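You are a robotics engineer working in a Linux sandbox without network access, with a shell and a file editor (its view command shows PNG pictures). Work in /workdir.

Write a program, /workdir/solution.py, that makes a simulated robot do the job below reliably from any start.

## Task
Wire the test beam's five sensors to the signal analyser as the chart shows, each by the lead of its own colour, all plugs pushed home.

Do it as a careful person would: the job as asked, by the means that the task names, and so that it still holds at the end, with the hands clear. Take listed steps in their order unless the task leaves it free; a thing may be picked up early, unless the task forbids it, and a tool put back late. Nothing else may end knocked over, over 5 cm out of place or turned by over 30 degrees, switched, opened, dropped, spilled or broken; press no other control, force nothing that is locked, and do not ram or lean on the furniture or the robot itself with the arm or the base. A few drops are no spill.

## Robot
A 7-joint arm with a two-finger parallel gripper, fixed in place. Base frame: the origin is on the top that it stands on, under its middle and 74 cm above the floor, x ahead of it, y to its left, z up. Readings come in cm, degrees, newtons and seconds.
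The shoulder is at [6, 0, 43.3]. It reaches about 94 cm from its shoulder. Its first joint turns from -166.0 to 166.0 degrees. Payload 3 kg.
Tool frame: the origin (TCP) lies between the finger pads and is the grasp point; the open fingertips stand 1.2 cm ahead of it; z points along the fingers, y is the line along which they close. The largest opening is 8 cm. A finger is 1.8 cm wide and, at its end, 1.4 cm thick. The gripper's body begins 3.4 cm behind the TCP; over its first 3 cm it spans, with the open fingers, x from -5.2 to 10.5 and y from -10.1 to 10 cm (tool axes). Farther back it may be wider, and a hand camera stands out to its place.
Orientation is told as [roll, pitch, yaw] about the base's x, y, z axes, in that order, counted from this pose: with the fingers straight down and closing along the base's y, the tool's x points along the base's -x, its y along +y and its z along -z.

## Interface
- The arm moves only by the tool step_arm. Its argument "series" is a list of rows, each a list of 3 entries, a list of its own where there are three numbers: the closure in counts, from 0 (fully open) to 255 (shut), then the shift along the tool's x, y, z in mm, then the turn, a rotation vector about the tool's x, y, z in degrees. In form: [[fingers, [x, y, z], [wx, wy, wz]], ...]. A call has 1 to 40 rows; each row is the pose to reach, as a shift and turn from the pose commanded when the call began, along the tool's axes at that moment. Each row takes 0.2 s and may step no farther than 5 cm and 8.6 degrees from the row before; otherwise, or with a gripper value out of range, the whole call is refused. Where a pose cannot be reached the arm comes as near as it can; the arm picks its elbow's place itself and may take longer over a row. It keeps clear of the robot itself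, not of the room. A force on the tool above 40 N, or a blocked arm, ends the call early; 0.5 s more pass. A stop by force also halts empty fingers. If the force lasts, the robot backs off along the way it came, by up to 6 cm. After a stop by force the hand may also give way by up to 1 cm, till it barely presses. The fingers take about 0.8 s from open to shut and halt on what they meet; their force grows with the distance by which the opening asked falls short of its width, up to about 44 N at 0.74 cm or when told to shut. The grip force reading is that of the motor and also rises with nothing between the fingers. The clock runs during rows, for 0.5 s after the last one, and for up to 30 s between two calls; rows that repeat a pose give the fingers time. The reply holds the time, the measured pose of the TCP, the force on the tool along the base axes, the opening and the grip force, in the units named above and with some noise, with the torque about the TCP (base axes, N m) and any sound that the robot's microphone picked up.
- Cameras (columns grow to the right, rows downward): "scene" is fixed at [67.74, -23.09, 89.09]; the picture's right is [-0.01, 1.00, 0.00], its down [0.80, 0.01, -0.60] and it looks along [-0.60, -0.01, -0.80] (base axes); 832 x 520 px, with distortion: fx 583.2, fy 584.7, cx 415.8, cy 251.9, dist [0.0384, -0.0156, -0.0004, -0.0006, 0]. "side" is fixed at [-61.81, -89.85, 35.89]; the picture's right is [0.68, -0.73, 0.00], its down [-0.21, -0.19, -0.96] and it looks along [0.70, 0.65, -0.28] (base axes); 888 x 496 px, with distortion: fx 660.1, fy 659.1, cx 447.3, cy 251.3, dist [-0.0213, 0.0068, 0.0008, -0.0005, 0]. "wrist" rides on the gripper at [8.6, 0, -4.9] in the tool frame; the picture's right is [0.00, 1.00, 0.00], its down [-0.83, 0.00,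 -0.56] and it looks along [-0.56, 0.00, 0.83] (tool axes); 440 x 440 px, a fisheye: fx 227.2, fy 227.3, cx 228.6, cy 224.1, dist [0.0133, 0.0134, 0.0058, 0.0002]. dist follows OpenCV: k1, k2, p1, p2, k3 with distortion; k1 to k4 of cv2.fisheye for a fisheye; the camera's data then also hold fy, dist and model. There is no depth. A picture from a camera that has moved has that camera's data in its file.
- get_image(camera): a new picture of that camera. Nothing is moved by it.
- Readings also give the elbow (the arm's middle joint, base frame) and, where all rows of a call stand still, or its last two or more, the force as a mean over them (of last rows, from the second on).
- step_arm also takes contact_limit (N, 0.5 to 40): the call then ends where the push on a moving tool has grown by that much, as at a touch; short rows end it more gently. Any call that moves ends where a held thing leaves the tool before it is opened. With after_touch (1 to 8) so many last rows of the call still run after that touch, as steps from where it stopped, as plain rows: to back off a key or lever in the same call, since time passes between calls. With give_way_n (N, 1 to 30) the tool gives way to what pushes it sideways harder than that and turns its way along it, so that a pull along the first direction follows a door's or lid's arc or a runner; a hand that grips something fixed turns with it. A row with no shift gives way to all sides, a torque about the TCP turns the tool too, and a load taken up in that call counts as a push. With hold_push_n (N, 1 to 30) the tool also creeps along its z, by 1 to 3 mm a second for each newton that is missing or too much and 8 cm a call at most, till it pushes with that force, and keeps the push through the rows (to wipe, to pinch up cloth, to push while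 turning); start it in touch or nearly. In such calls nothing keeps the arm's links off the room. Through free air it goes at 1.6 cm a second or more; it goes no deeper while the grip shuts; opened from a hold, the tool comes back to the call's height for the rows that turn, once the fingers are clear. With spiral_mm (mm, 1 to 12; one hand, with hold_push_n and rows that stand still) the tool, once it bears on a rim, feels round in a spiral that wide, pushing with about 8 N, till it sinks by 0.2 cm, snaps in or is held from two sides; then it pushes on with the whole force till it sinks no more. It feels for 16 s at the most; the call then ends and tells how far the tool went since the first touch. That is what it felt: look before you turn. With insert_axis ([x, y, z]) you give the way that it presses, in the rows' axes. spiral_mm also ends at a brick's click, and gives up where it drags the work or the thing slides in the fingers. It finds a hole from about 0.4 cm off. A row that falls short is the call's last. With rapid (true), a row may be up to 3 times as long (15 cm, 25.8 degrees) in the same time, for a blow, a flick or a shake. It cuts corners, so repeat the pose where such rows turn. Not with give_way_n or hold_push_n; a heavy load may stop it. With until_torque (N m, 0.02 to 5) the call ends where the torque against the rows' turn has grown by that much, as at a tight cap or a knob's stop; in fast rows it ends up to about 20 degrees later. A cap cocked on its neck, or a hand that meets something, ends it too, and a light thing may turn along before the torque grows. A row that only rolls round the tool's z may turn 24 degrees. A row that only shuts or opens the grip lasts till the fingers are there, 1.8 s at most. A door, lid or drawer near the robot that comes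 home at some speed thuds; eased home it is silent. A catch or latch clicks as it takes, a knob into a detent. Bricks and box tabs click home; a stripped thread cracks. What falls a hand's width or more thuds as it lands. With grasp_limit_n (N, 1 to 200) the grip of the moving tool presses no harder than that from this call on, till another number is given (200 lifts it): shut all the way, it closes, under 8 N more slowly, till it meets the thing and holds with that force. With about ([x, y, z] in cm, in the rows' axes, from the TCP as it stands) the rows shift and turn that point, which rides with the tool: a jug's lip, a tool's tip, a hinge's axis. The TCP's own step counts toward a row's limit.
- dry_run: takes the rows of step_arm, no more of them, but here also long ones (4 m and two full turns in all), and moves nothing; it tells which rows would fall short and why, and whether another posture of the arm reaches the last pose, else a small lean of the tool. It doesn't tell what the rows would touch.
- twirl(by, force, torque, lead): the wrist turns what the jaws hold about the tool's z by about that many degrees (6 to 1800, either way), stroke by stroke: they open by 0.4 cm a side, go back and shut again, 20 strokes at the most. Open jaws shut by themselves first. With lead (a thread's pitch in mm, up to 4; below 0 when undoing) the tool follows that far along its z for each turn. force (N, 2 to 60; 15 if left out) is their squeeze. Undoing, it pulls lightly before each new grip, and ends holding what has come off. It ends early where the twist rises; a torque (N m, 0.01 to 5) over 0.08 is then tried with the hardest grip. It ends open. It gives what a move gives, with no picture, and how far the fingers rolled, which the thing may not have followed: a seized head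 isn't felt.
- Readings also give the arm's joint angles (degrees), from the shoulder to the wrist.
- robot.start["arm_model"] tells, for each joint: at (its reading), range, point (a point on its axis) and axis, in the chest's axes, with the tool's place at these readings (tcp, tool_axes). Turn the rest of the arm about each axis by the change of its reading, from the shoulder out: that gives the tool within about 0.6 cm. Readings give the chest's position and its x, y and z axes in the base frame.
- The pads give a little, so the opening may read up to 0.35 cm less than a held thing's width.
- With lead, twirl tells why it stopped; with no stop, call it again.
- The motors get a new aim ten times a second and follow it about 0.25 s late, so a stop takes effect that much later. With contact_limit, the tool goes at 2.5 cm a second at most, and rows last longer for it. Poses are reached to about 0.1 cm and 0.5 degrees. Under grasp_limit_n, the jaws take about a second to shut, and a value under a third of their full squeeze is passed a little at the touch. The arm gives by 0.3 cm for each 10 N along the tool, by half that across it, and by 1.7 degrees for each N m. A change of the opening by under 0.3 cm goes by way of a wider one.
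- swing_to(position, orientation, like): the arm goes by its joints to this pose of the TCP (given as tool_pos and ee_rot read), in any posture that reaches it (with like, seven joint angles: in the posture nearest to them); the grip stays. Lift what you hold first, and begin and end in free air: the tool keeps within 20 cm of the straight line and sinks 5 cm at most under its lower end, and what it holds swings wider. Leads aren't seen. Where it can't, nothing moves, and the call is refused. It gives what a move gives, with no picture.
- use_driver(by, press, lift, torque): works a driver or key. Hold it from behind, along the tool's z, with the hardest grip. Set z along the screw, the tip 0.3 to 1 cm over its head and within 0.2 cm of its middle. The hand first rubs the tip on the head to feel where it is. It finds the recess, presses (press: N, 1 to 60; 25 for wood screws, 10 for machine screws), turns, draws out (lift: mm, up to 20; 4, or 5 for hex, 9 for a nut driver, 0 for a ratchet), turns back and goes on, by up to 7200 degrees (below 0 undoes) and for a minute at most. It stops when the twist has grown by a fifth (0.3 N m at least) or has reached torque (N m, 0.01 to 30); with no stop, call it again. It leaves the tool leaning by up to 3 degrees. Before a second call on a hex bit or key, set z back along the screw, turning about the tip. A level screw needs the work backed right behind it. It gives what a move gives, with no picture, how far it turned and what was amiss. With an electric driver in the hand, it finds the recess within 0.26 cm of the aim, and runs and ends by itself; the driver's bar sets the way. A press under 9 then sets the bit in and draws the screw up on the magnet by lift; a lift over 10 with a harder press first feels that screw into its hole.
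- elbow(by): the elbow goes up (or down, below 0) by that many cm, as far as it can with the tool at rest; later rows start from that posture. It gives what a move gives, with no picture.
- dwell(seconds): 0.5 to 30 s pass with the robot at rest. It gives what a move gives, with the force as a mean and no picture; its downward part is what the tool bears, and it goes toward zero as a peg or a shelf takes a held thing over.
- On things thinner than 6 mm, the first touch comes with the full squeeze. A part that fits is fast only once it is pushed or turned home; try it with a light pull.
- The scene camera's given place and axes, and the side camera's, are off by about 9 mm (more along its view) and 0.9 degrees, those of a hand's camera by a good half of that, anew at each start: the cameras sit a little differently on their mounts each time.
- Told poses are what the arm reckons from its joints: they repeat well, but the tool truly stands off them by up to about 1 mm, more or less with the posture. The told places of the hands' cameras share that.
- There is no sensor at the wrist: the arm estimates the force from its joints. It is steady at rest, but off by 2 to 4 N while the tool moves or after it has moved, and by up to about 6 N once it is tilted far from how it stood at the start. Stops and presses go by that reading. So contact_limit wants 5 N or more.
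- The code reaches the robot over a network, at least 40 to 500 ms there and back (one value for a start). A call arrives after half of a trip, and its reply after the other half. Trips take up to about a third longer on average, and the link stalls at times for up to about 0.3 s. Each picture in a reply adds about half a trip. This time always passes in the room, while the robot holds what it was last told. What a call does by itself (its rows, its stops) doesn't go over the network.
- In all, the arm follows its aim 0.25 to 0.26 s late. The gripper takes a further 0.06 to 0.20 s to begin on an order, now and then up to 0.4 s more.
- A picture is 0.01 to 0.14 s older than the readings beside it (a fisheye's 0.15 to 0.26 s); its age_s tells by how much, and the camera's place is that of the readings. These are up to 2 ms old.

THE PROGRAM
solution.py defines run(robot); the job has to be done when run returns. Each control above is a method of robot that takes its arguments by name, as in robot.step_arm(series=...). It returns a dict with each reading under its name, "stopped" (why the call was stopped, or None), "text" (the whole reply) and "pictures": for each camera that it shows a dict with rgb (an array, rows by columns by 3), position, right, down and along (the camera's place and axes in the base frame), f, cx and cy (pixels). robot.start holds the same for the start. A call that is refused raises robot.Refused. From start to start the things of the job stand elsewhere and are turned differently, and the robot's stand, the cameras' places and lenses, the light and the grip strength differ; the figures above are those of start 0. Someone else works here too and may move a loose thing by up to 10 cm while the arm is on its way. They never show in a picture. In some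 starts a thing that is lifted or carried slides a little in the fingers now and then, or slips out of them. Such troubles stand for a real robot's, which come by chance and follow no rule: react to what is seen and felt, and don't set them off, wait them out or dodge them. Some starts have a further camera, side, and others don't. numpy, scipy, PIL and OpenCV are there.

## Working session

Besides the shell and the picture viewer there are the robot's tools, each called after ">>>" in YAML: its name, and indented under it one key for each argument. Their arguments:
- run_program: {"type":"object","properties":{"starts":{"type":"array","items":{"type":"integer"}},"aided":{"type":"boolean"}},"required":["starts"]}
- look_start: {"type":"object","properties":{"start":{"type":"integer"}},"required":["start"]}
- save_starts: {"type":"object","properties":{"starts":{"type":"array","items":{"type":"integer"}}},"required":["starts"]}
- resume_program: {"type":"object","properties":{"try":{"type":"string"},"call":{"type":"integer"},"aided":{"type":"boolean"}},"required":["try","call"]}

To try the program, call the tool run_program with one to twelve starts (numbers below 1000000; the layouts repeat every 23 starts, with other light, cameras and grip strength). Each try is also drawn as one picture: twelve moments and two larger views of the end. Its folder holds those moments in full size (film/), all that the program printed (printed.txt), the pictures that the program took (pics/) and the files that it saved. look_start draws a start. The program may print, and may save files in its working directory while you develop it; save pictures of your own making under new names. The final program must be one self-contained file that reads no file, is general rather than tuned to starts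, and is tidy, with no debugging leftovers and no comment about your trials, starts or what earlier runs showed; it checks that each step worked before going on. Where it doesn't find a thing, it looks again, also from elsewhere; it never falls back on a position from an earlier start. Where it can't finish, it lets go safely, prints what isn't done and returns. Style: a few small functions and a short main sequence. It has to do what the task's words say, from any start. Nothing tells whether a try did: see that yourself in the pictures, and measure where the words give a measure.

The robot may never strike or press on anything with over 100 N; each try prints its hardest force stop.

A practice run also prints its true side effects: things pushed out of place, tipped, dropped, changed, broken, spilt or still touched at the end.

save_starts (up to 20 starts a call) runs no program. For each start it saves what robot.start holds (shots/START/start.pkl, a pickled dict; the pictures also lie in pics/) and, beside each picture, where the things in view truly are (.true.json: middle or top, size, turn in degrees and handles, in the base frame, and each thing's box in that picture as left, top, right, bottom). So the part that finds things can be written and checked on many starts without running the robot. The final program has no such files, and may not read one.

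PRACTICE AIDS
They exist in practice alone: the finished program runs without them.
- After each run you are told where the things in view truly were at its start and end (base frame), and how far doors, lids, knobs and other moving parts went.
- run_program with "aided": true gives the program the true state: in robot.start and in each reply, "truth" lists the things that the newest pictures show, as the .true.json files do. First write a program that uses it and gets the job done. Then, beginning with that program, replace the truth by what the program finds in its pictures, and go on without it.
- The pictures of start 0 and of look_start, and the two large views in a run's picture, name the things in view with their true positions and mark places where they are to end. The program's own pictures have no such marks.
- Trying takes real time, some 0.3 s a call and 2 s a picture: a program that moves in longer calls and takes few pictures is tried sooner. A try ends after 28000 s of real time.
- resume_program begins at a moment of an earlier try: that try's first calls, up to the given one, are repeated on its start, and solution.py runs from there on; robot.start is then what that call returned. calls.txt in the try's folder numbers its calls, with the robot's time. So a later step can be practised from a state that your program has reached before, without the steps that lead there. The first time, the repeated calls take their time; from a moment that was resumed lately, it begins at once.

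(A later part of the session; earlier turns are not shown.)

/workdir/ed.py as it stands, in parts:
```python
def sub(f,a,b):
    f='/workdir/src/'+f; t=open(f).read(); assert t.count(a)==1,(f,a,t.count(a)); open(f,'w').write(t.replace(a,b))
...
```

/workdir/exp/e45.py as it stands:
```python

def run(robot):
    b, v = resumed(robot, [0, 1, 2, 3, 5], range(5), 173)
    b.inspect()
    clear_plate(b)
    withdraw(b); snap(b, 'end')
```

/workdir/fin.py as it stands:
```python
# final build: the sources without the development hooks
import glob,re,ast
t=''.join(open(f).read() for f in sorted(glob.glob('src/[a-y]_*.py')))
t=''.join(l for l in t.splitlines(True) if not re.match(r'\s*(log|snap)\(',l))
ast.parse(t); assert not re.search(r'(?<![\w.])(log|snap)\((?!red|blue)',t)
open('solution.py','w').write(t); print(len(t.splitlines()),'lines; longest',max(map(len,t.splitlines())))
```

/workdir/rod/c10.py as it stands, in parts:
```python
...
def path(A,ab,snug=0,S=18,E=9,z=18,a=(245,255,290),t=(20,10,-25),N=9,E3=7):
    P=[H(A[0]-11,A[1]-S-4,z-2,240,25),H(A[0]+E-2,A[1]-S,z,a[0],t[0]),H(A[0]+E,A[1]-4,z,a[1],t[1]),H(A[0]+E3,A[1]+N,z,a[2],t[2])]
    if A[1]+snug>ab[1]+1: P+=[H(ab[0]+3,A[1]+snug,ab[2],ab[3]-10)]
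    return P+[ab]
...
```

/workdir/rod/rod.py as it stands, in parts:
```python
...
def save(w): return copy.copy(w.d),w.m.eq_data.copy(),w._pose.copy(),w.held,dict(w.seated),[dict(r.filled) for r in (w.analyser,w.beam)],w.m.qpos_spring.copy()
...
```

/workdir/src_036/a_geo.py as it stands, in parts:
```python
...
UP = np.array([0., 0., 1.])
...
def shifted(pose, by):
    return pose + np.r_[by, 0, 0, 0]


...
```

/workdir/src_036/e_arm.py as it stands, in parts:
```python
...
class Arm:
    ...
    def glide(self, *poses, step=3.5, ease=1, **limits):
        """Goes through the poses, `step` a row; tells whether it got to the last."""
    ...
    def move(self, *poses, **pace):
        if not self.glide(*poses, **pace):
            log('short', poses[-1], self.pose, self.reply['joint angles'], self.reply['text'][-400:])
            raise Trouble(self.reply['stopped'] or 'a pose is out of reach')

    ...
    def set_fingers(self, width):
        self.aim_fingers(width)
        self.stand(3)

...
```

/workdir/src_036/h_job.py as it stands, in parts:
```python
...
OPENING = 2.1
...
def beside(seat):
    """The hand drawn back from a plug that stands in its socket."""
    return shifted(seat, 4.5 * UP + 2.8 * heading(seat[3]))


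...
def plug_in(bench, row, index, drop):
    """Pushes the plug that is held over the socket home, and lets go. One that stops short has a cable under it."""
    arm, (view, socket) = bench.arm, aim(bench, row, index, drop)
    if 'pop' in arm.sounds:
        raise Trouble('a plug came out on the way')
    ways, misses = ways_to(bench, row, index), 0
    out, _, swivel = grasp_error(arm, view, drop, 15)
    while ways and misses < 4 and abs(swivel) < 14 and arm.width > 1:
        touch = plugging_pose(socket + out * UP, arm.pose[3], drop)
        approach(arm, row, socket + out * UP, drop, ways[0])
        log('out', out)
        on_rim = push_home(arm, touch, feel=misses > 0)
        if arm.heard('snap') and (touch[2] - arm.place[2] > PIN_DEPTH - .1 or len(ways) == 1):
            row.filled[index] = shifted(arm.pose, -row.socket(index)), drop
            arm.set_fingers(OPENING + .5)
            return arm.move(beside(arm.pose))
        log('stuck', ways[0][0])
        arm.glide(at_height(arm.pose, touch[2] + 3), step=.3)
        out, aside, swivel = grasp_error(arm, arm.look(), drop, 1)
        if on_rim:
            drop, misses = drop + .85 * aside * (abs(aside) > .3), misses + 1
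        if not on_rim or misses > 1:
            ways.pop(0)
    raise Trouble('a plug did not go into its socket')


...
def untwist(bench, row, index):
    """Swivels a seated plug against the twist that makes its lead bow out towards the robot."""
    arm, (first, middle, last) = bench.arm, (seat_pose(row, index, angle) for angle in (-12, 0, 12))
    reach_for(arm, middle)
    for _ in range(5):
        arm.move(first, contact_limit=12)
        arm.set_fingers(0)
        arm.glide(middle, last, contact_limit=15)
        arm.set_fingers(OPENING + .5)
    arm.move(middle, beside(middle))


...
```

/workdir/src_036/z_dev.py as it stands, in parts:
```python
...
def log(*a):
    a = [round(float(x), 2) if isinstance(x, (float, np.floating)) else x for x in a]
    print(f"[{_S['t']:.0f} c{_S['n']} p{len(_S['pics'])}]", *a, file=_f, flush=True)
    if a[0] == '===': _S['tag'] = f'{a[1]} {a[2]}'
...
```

```bash
cd /workdir && cat src/e_arm.py; ls runs/036_start2003/pics | grep png | tr '\n' ' '; sed -n 225,275p runs/037_start2023/calls.txt | cut -c1-260
python - <<'E'
from PIL import Image
import glob,os
a=[f'runs/037_start2023/pics/{n}_wrist.png' for n in (238,245,254,265)]
b=[f for f in sorted(glob.glob('runs/036_start2003/pics/*_wrist.png')) if 295<=int(os.path.basename(f)[:3])<=335]
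print(b)
W=Image.new('RGB',(440*4,440*2))
for i,f in enumerate(a): W.paste(Image.open(f),(440*i,0))
for i,f in enumerate(b[:4]): W.paste(Image.open(f),(440*i,440))
W.save('v/b.png')
E
```

```text
# ---------------------------------------------------------------- the arm

HOME = hand_pose([14, -41, 22], 180, 20)
# The joints at home, with the elbow on the side from which the wrist can follow all the ways below
HOME_JOINTS = [-119, 8, 44, 147, -40, 40, -42]


def unwound(pose, last_joint=-70):
    """The pose with its azimuth counted through the range of the last joint."""
    return np.r_[pose[:3], wrap(pose[3], azimuth_of(pose) + 180 - last_joint), pose[4:]]


def winding(pose):
    """The hand's azimuth, counted from the way the arm points."""
    return unwound(pose)[3] - azimuth_of(pose)


class Arm:
    def __init__(self, robot):
        self.robot, self.reply, self.closure = robot, robot.start, 0
        self.mount = np.zeros(6)
        self.sounds = set()

    def call(self, control, **arguments):
        self.reply = control(**arguments)
        self.sounds.update(re.findall(r'\b(?:snap|pop)\b', self.reply['text']))

    def heard(self, sound):
        """Whether there was this sound since it was last asked for."""
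        heard = sound in self.sounds
        self.sounds.discard(sound)
        return heard

    @property
    def place(self):
        return np.array(self.reply['tool_pos'], float)

    @property
    def axes(self):
        return Rotation.from_euler('xyz', self.reply['ee_rot'], degrees=True).as_matrix() @ FINGERS_DOWN

    @property
    def pose(self):
        x, y, z = self.axes.T
        tilt = np.degrees(np.arctan2(x[2], -z[2]))
        return hand_pose(self.place, azimuth_of(y) + 90, tilt, -np.degrees(np.arcsin(y[2])))

    @property
    def width(self):
        return self.reply['width']

    def way(self, poses, step, ease):
        """Poses a step apart at most on straight ways through the given ones, smoothed over `ease` of them."""
        stages = [unwound(self.pose, self.reply['joint angles'][6])] * ease
        for pose in map(unwound, poses):
            change = pose - stages[-1]
            count = int(np.ceil(max(np.linalg.norm(change[:3]) / step, np.linalg.norm(change[3:]) / 7.5, .1)))
            stages.extend(np.linspace(stages[-1], pose, count + 1)[1:])
        stages += stages[-1:] * (ease + 1)
        return [np.mean(stages[last - ease:last], 0) for last in range(ease + 1, len(stages) + 1)]

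    def glide(self, *poses, step=3.5, ease=1, **limits):
        """Goes through the poses, `step` a row; tells whether it got to the last."""
        stages = self.way(poses, step, ease)
        for part in np.array_split(stages, (len(stages) + 39) // 40):
            rows = [[self.closure, (10 * (stage[:3] - self.place) @ self.axes).tolist(),
                     turn_between(self.axes, hand_axes(stage)).tolist()] for stage in part]
            self.call(self.robot.step_arm, series=rows, **limits)
            if self.reply['stopped'] or np.linalg.norm(self.place - part[-1][:3]) > 1.4:
                return False
        return np.linalg.norm(self.place - poses[-1][:3]) < .6

    def move(self, *poses, **pace):
        if not self.glide(*poses, **pace):
            log('short', poses[-1], self.pose, self.reply['joint angles'], self.reply['text'][-400:])
            raise Trouble(self.reply['stopped'] or 'a pose is out of reach')

    def go_home(self):
        """Brings the hand over the open table, and the arm into its usual posture."""
        if not self.glide(HOME, ease=2) or np.abs(np.subtract(self.reply['joint angles'], HOME_JOINTS)).max() > 15:
            angles = Rotation.from_matrix(hand_axes(HOME) @ FINGERS_DOWN).as_euler('xyz', degrees=True)
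            self.call(self.robot.swing_to, position=HOME[:3].tolist(), orientation=angles.tolist(), like=HOME_JOINTS)

    def raise_elbow(self):
        """With the elbow at its highest, the wrist stays clear of the shoulder."""
        with suppress(self.robot.Refused):
            self.call(self.robot.elbow, by=15)

    def stand(self, rows, **limits):
        self.call(self.robot.step_arm, series=[[self.closure, [0, 0, 0], [0, 0, 0]]] * rows, **limits)

    def aim_fingers(self, width):
        """The fingers go to this opening during the next move."""
        self.closure = int(np.clip(round(255 * (1 - width / 8)), 0, 255))

    def set_fingers(self, width):
        self.aim_fingers(width)
        self.stand(3)

    def look(self):
        self.call(self.robot.dwell, seconds=.5)
        return View(self.robot.get_image(camera='wrist')['pictures']['wrist'], self.mount)
000_scene.png 000_side.png 000_wrist.png 006_wrist.png 010_wrist.png 014_wrist.png 018_wrist.png 022_wrist.png 026_wrist.png 030_wrist.png 034_wrist.png 049_wrist.png 063_wrist.png 072_wrist.png 084_wrist.png 096_wrist.png 100_wrist.png 112_wrist.png 124_wrist.png 132_wrist.png 143_wrist.png 154_wrist.png 157_wrist.png 169_wrist.png 179_wrist.png 187_wrist.png 197_wrist.png 208_wrist.png 212_wrist.png 226_wrist.png 234_wrist.png 245_wrist.png 256_wrist.png 263_wrist.png 273_wrist.png 285_wrist.png 288_wrist.png 299_wrist.png 305_wrist.png 314_wrist.png 320_wrist.png 326_wrist.png 337_wrist.png 344_wrist.png 355_wrist.png 366_wrist.png 373_wrist.png 387_wrist.png 394_wrist.png 404_wrist.png 413_wrist.png 416_wrist.png 225 584.9 s step_arm
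226 586.6 s step_arm
227 587.7 s dwell
228 587.8 s get_image
229 589.8 s step_arm
230 593.0 s step_arm
231 594.0 s dwell
232 594.1 s get_image
233 601.3 s step_arm
234 604.8 s step_arm
235 607.2 s step_arm
236 608.6 s step_arm
237 610.4 s step_arm
238 611.4 s dwell
239 611.5 s get_image
240 613.5 s step_arm
241 617.7 s step_arm
242 619.2 s step_arm
243 620.6 s step_arm
244 626.7 s step_arm
245 631.1 s step_arm
246 636.6 s step_arm
247 640.8 s step_arm
248 641.9 s dwell
249 641.9 s get_image
250 644.0 s step_arm
251 646.0 s step_arm
252 650.5 s step_arm
253 651.8 s step_arm
254 653.2 s step_arm
255 657.6 s step_arm
256 662.5 s step_arm
257 664.4 s swing_to
258 665.5 s dwell
259 665.5 s get_image
260 672.1 s step_arm
261 675.7 s step_arm
262 678.5 s step_arm
263 679.9 s step_arm
264 681.8 s step_arm
265 682.9 s dwell
266 682.9 s get_image
267 685.4 s step_arm
268 689.3 s step_arm
269 690.7 s step_arm
270 692.1 s step_arm
271 693.9 s step_arm
272 698.6 s step_arm
273 702.7 s step_arm
274 704.1 s step_arm
275 705.5 s step_arm
['runs/036_start2003/pics/299_wrist.png', 'runs/036_start2003/pics/305_wrist.png', 'runs/036_start2003/pics/314_wrist.png', 'runs/036_start2003/pics/320_wrist.png', 'runs/036_start2003/pics/326_wrist.png']
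```

View /workdir/v/b.png

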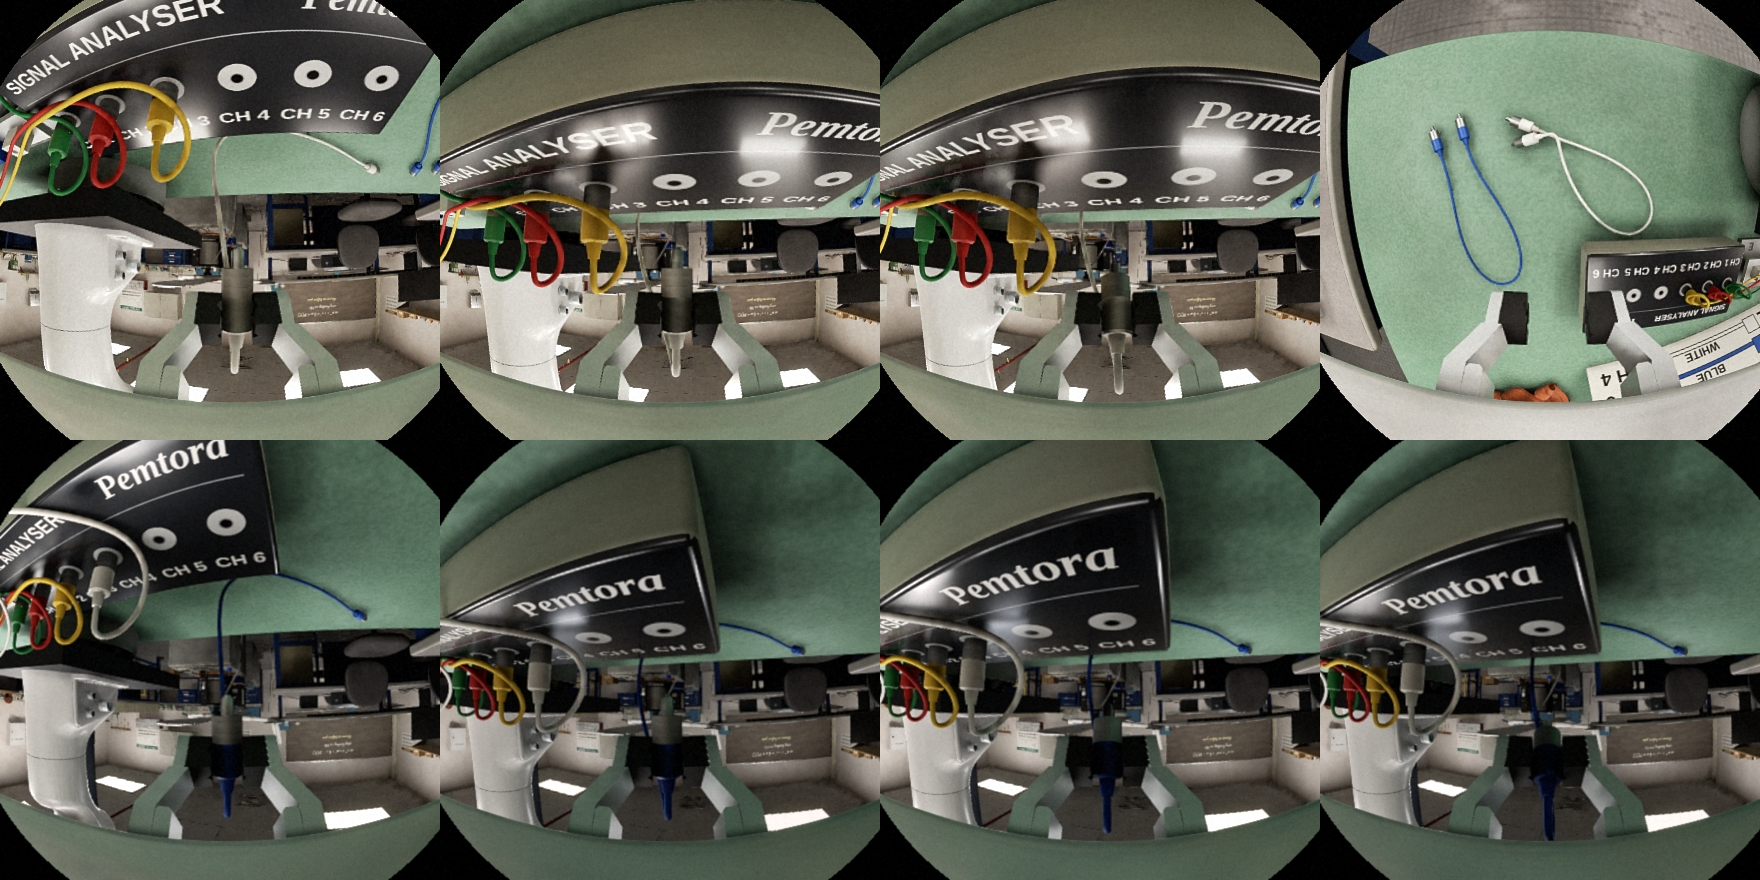

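```bash
cd /workdir && python - <<'E'
from ed import *
sub('h_job.py','''        arm.set_fingers(OPENING + .5)
    arm.move(middle, beside(middle))
''','''        arm.set_fingers(OPENING + .5)
    arm.move(middle)
    arm.set_fingers(0)
    arm.glide(shifted(middle, -.8 * UP), step=.15, contact_limit=17)
    log('pressed', arm.place - middle[:3], arm.reply['force'], arm.reply['stopped'])
    arm.set_fingers(OPENING + .5)
    arm.move(beside(middle))
''')
sub('h_job.py','"""Swivels a seated plug against the twist that makes its lead bow out towards the robot."""','"""Swivels a seated plug against the twist that makes its lead bow out towards the robot, and presses it home."""')
E
python res.py exp/e45.py 029_start157:317; ls runs | tail -40 | tr '\n' ' '
```

```text
{(27.39, 3.41, 24.06): ([[-0.39, 0.01, -0.33, 0.15, -0.43, -0.08], [22.18, -25.14, 5.25, -92.79], [22.44, 3.46, 5.68, -89.98], [37.28, -11.94, -2.75]], [])}
029_start145 029_start147 029_start149 029_start155 029_start157 030_start157 031_start157 032_start157 033_start157 034_start157 035_start178 035_start201 035_start224 035_start247 035_start270 035_start293 036_start2001 036_start2002 036_start2003 036_start2004 036_start2005 036_start2006 036_start2007 036_start2008 036_start2009 036_start2010 036_start2011 036_start2012 037_start2013 037_start2014 037_start2015 037_start2016 037_start2017 037_start2018 037_start2019 037_start2020 037_start2021 037_start2022 037_start2023 037_start2041 
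```

>>> resume_program:
  try: "029_start157"
  call: 317

```text
start 157: the program ran to its end; ended at 913 s after 84 calls; force stops 0; side effects: none; picture: runs/038_start157/film.png
truly, at the start (base frame, cm): red lead middle [-7.1, -31.8, 0.3]; red plug middle [-8.8, -18.9, 0.7], turned 180.0 degrees; red plug middle [-4.8, -18.9, 0.7], turned 0.0 degrees; yellow lead middle [9.3, -61.0, 0.3]; yellow plug middle [-3.6, -62.9, 0.7], turned -90.0 degrees; yellow plug middle [-3.6, -58.9, 0.7], turned 90.0 degrees; green lead middle [0.0, -31.9, 0.3]; green plug middle [-2.0, -18.9, 0.7], turned 180.0 degrees; green plug middle [2.0, -18.9, 0.7], turned 0.0 degrees; blue lead middle [10.0, -53.5, 0.3]; blue plug middle [-2.9, -55.4, 0.7], turned -91.0 degrees; blue plug middle [-2.9, -51.4, 0.7], turned 89.0 degrees; white lead middle [7.2, -33.8, 0.3]; white plug middle [4.9, -20.9, 0.7], turned -180.0 degrees; white plug middle [8.9, -20.8, 0.7], turned 1.0 degrees
truly, at the end (base frame, cm): red lead middle [21.7, -5.3, 7.2]; red plug middle [22.5, -19.2, 6.5], turned 165.0 degrees; red plug middle [22.5, 13.0, 6.9], turned 132.0 degrees; yellow lead middle [19.9, -7.1, 8.8]; yellow plug middle [22.4, -23.2, 6.5], turned 162.0 degrees; yellow plug middle [22.5, 8.2, 6.9], turned 47.0 degrees; green lead middle [24.5, -7.8, 5.9]; green plug middle [22.7, -15.2, 6.5], turned 169.0 degrees; green plug middle [22.5, 3.4, 6.9], turned 152.0 degrees; blue lead middle [23.0, -19.9, 8.4]; blue plug middle [21.8, -35.2, 6.5], turned 171.0 degrees; blue plug middle [22.5, -1.4, 6.9], turned 139.0 degrees; white lead middle [25.0, -19.1, 7.0]; white plug middle [22.5, -6.2, 6.9], turned -106.0 degrees; white plug middle [22.2, -27.2, 6.5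], turned 157.0 degrees; signal analyser middle [22.3, -25.2, 2.6], turned -93.0 degrees
```

```bash
cd /workdir && cat runs/038_start157/printed.txt | tail -20; grep -n "pressed\|TROUBLE\|plate" runs/038_start157/log.txt | head; diff -r src src_036
```

```text
1:[756 c6 p2] on plate yellow
2:[814 c34 p2] pressed [-0.04 -0.02  0.04] [2.6, -4.1, 0.4] stopped in row 4: the force on the tool changed by as much as was asked; the commanded pose now lies on the row's line, as far along as the tool got
3:[832 c44 p5] on plate yellow
4:[889 c72 p5] pressed [ 0.01 -0.05 -0.19] [1.2, -1.6, -0.8] stopped in row 6: the force on the tool changed by as much as was asked; the commanded pose now lies on the row's line, as far along as the tool got
5:[908 c82 p8] on plate None
diff -r src/h_job.py src_036/h_job.py
411c411
<     """Swivels a seated plug against the twist that makes its lead bow out towards the robot, and presses it home."""
---
>     """Swivels a seated plug against the twist that makes its lead bow out towards the robot."""
419,424c419
<     arm.move(middle)
<     arm.set_fingers(0)
<     arm.glide(shifted(middle, -.8 * UP), step=.15, contact_limit=17)
<     log('pressed', arm.place - middle[:3], arm.reply['force'], arm.reply['stopped'])
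<     arm.set_fingers(OPENING + .5)
<     arm.move(beside(middle))
---
>     arm.move(middle, beside(middle))
```

View /workdir/runs/038_start157/film.png

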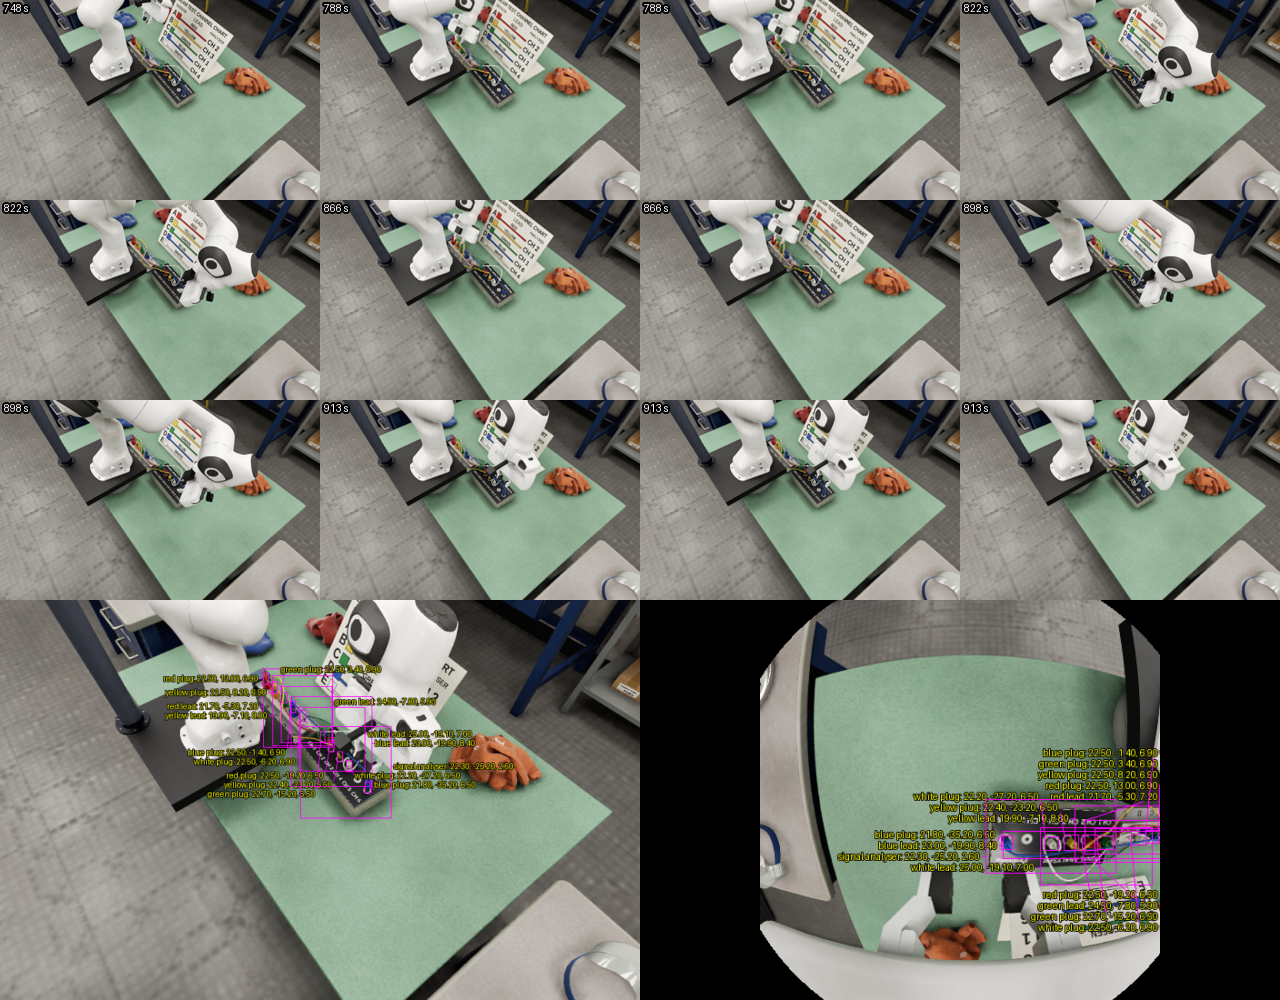

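```bash
cd /workdir && python fin.py && cp -r src src_039 && cp solution.py final_039.py && diff final_036.py solution.py; python -m pyflakes solution.py 2>/dev/null; ls runs | grep -E "start20(5[89]|6[0-9])"
```

```text
1281 lines; longest 120
1175c1175
<     """Swivels a seated plug against the twist that makes its lead bow out towards the robot."""
---
>     """Swivels a seated plug against the twist that makes its lead bow out towards the robot, and presses it home."""
1183c1183,1187
<     arm.move(middle, beside(middle))
---
>     arm.move(middle)
>     arm.set_fingers(0)
>     arm.glide(shifted(middle, -.8 * UP), step=.15, contact_limit=17)
>     arm.set_fingers(OPENING + .5)
>     arm.move(beside(middle))
```

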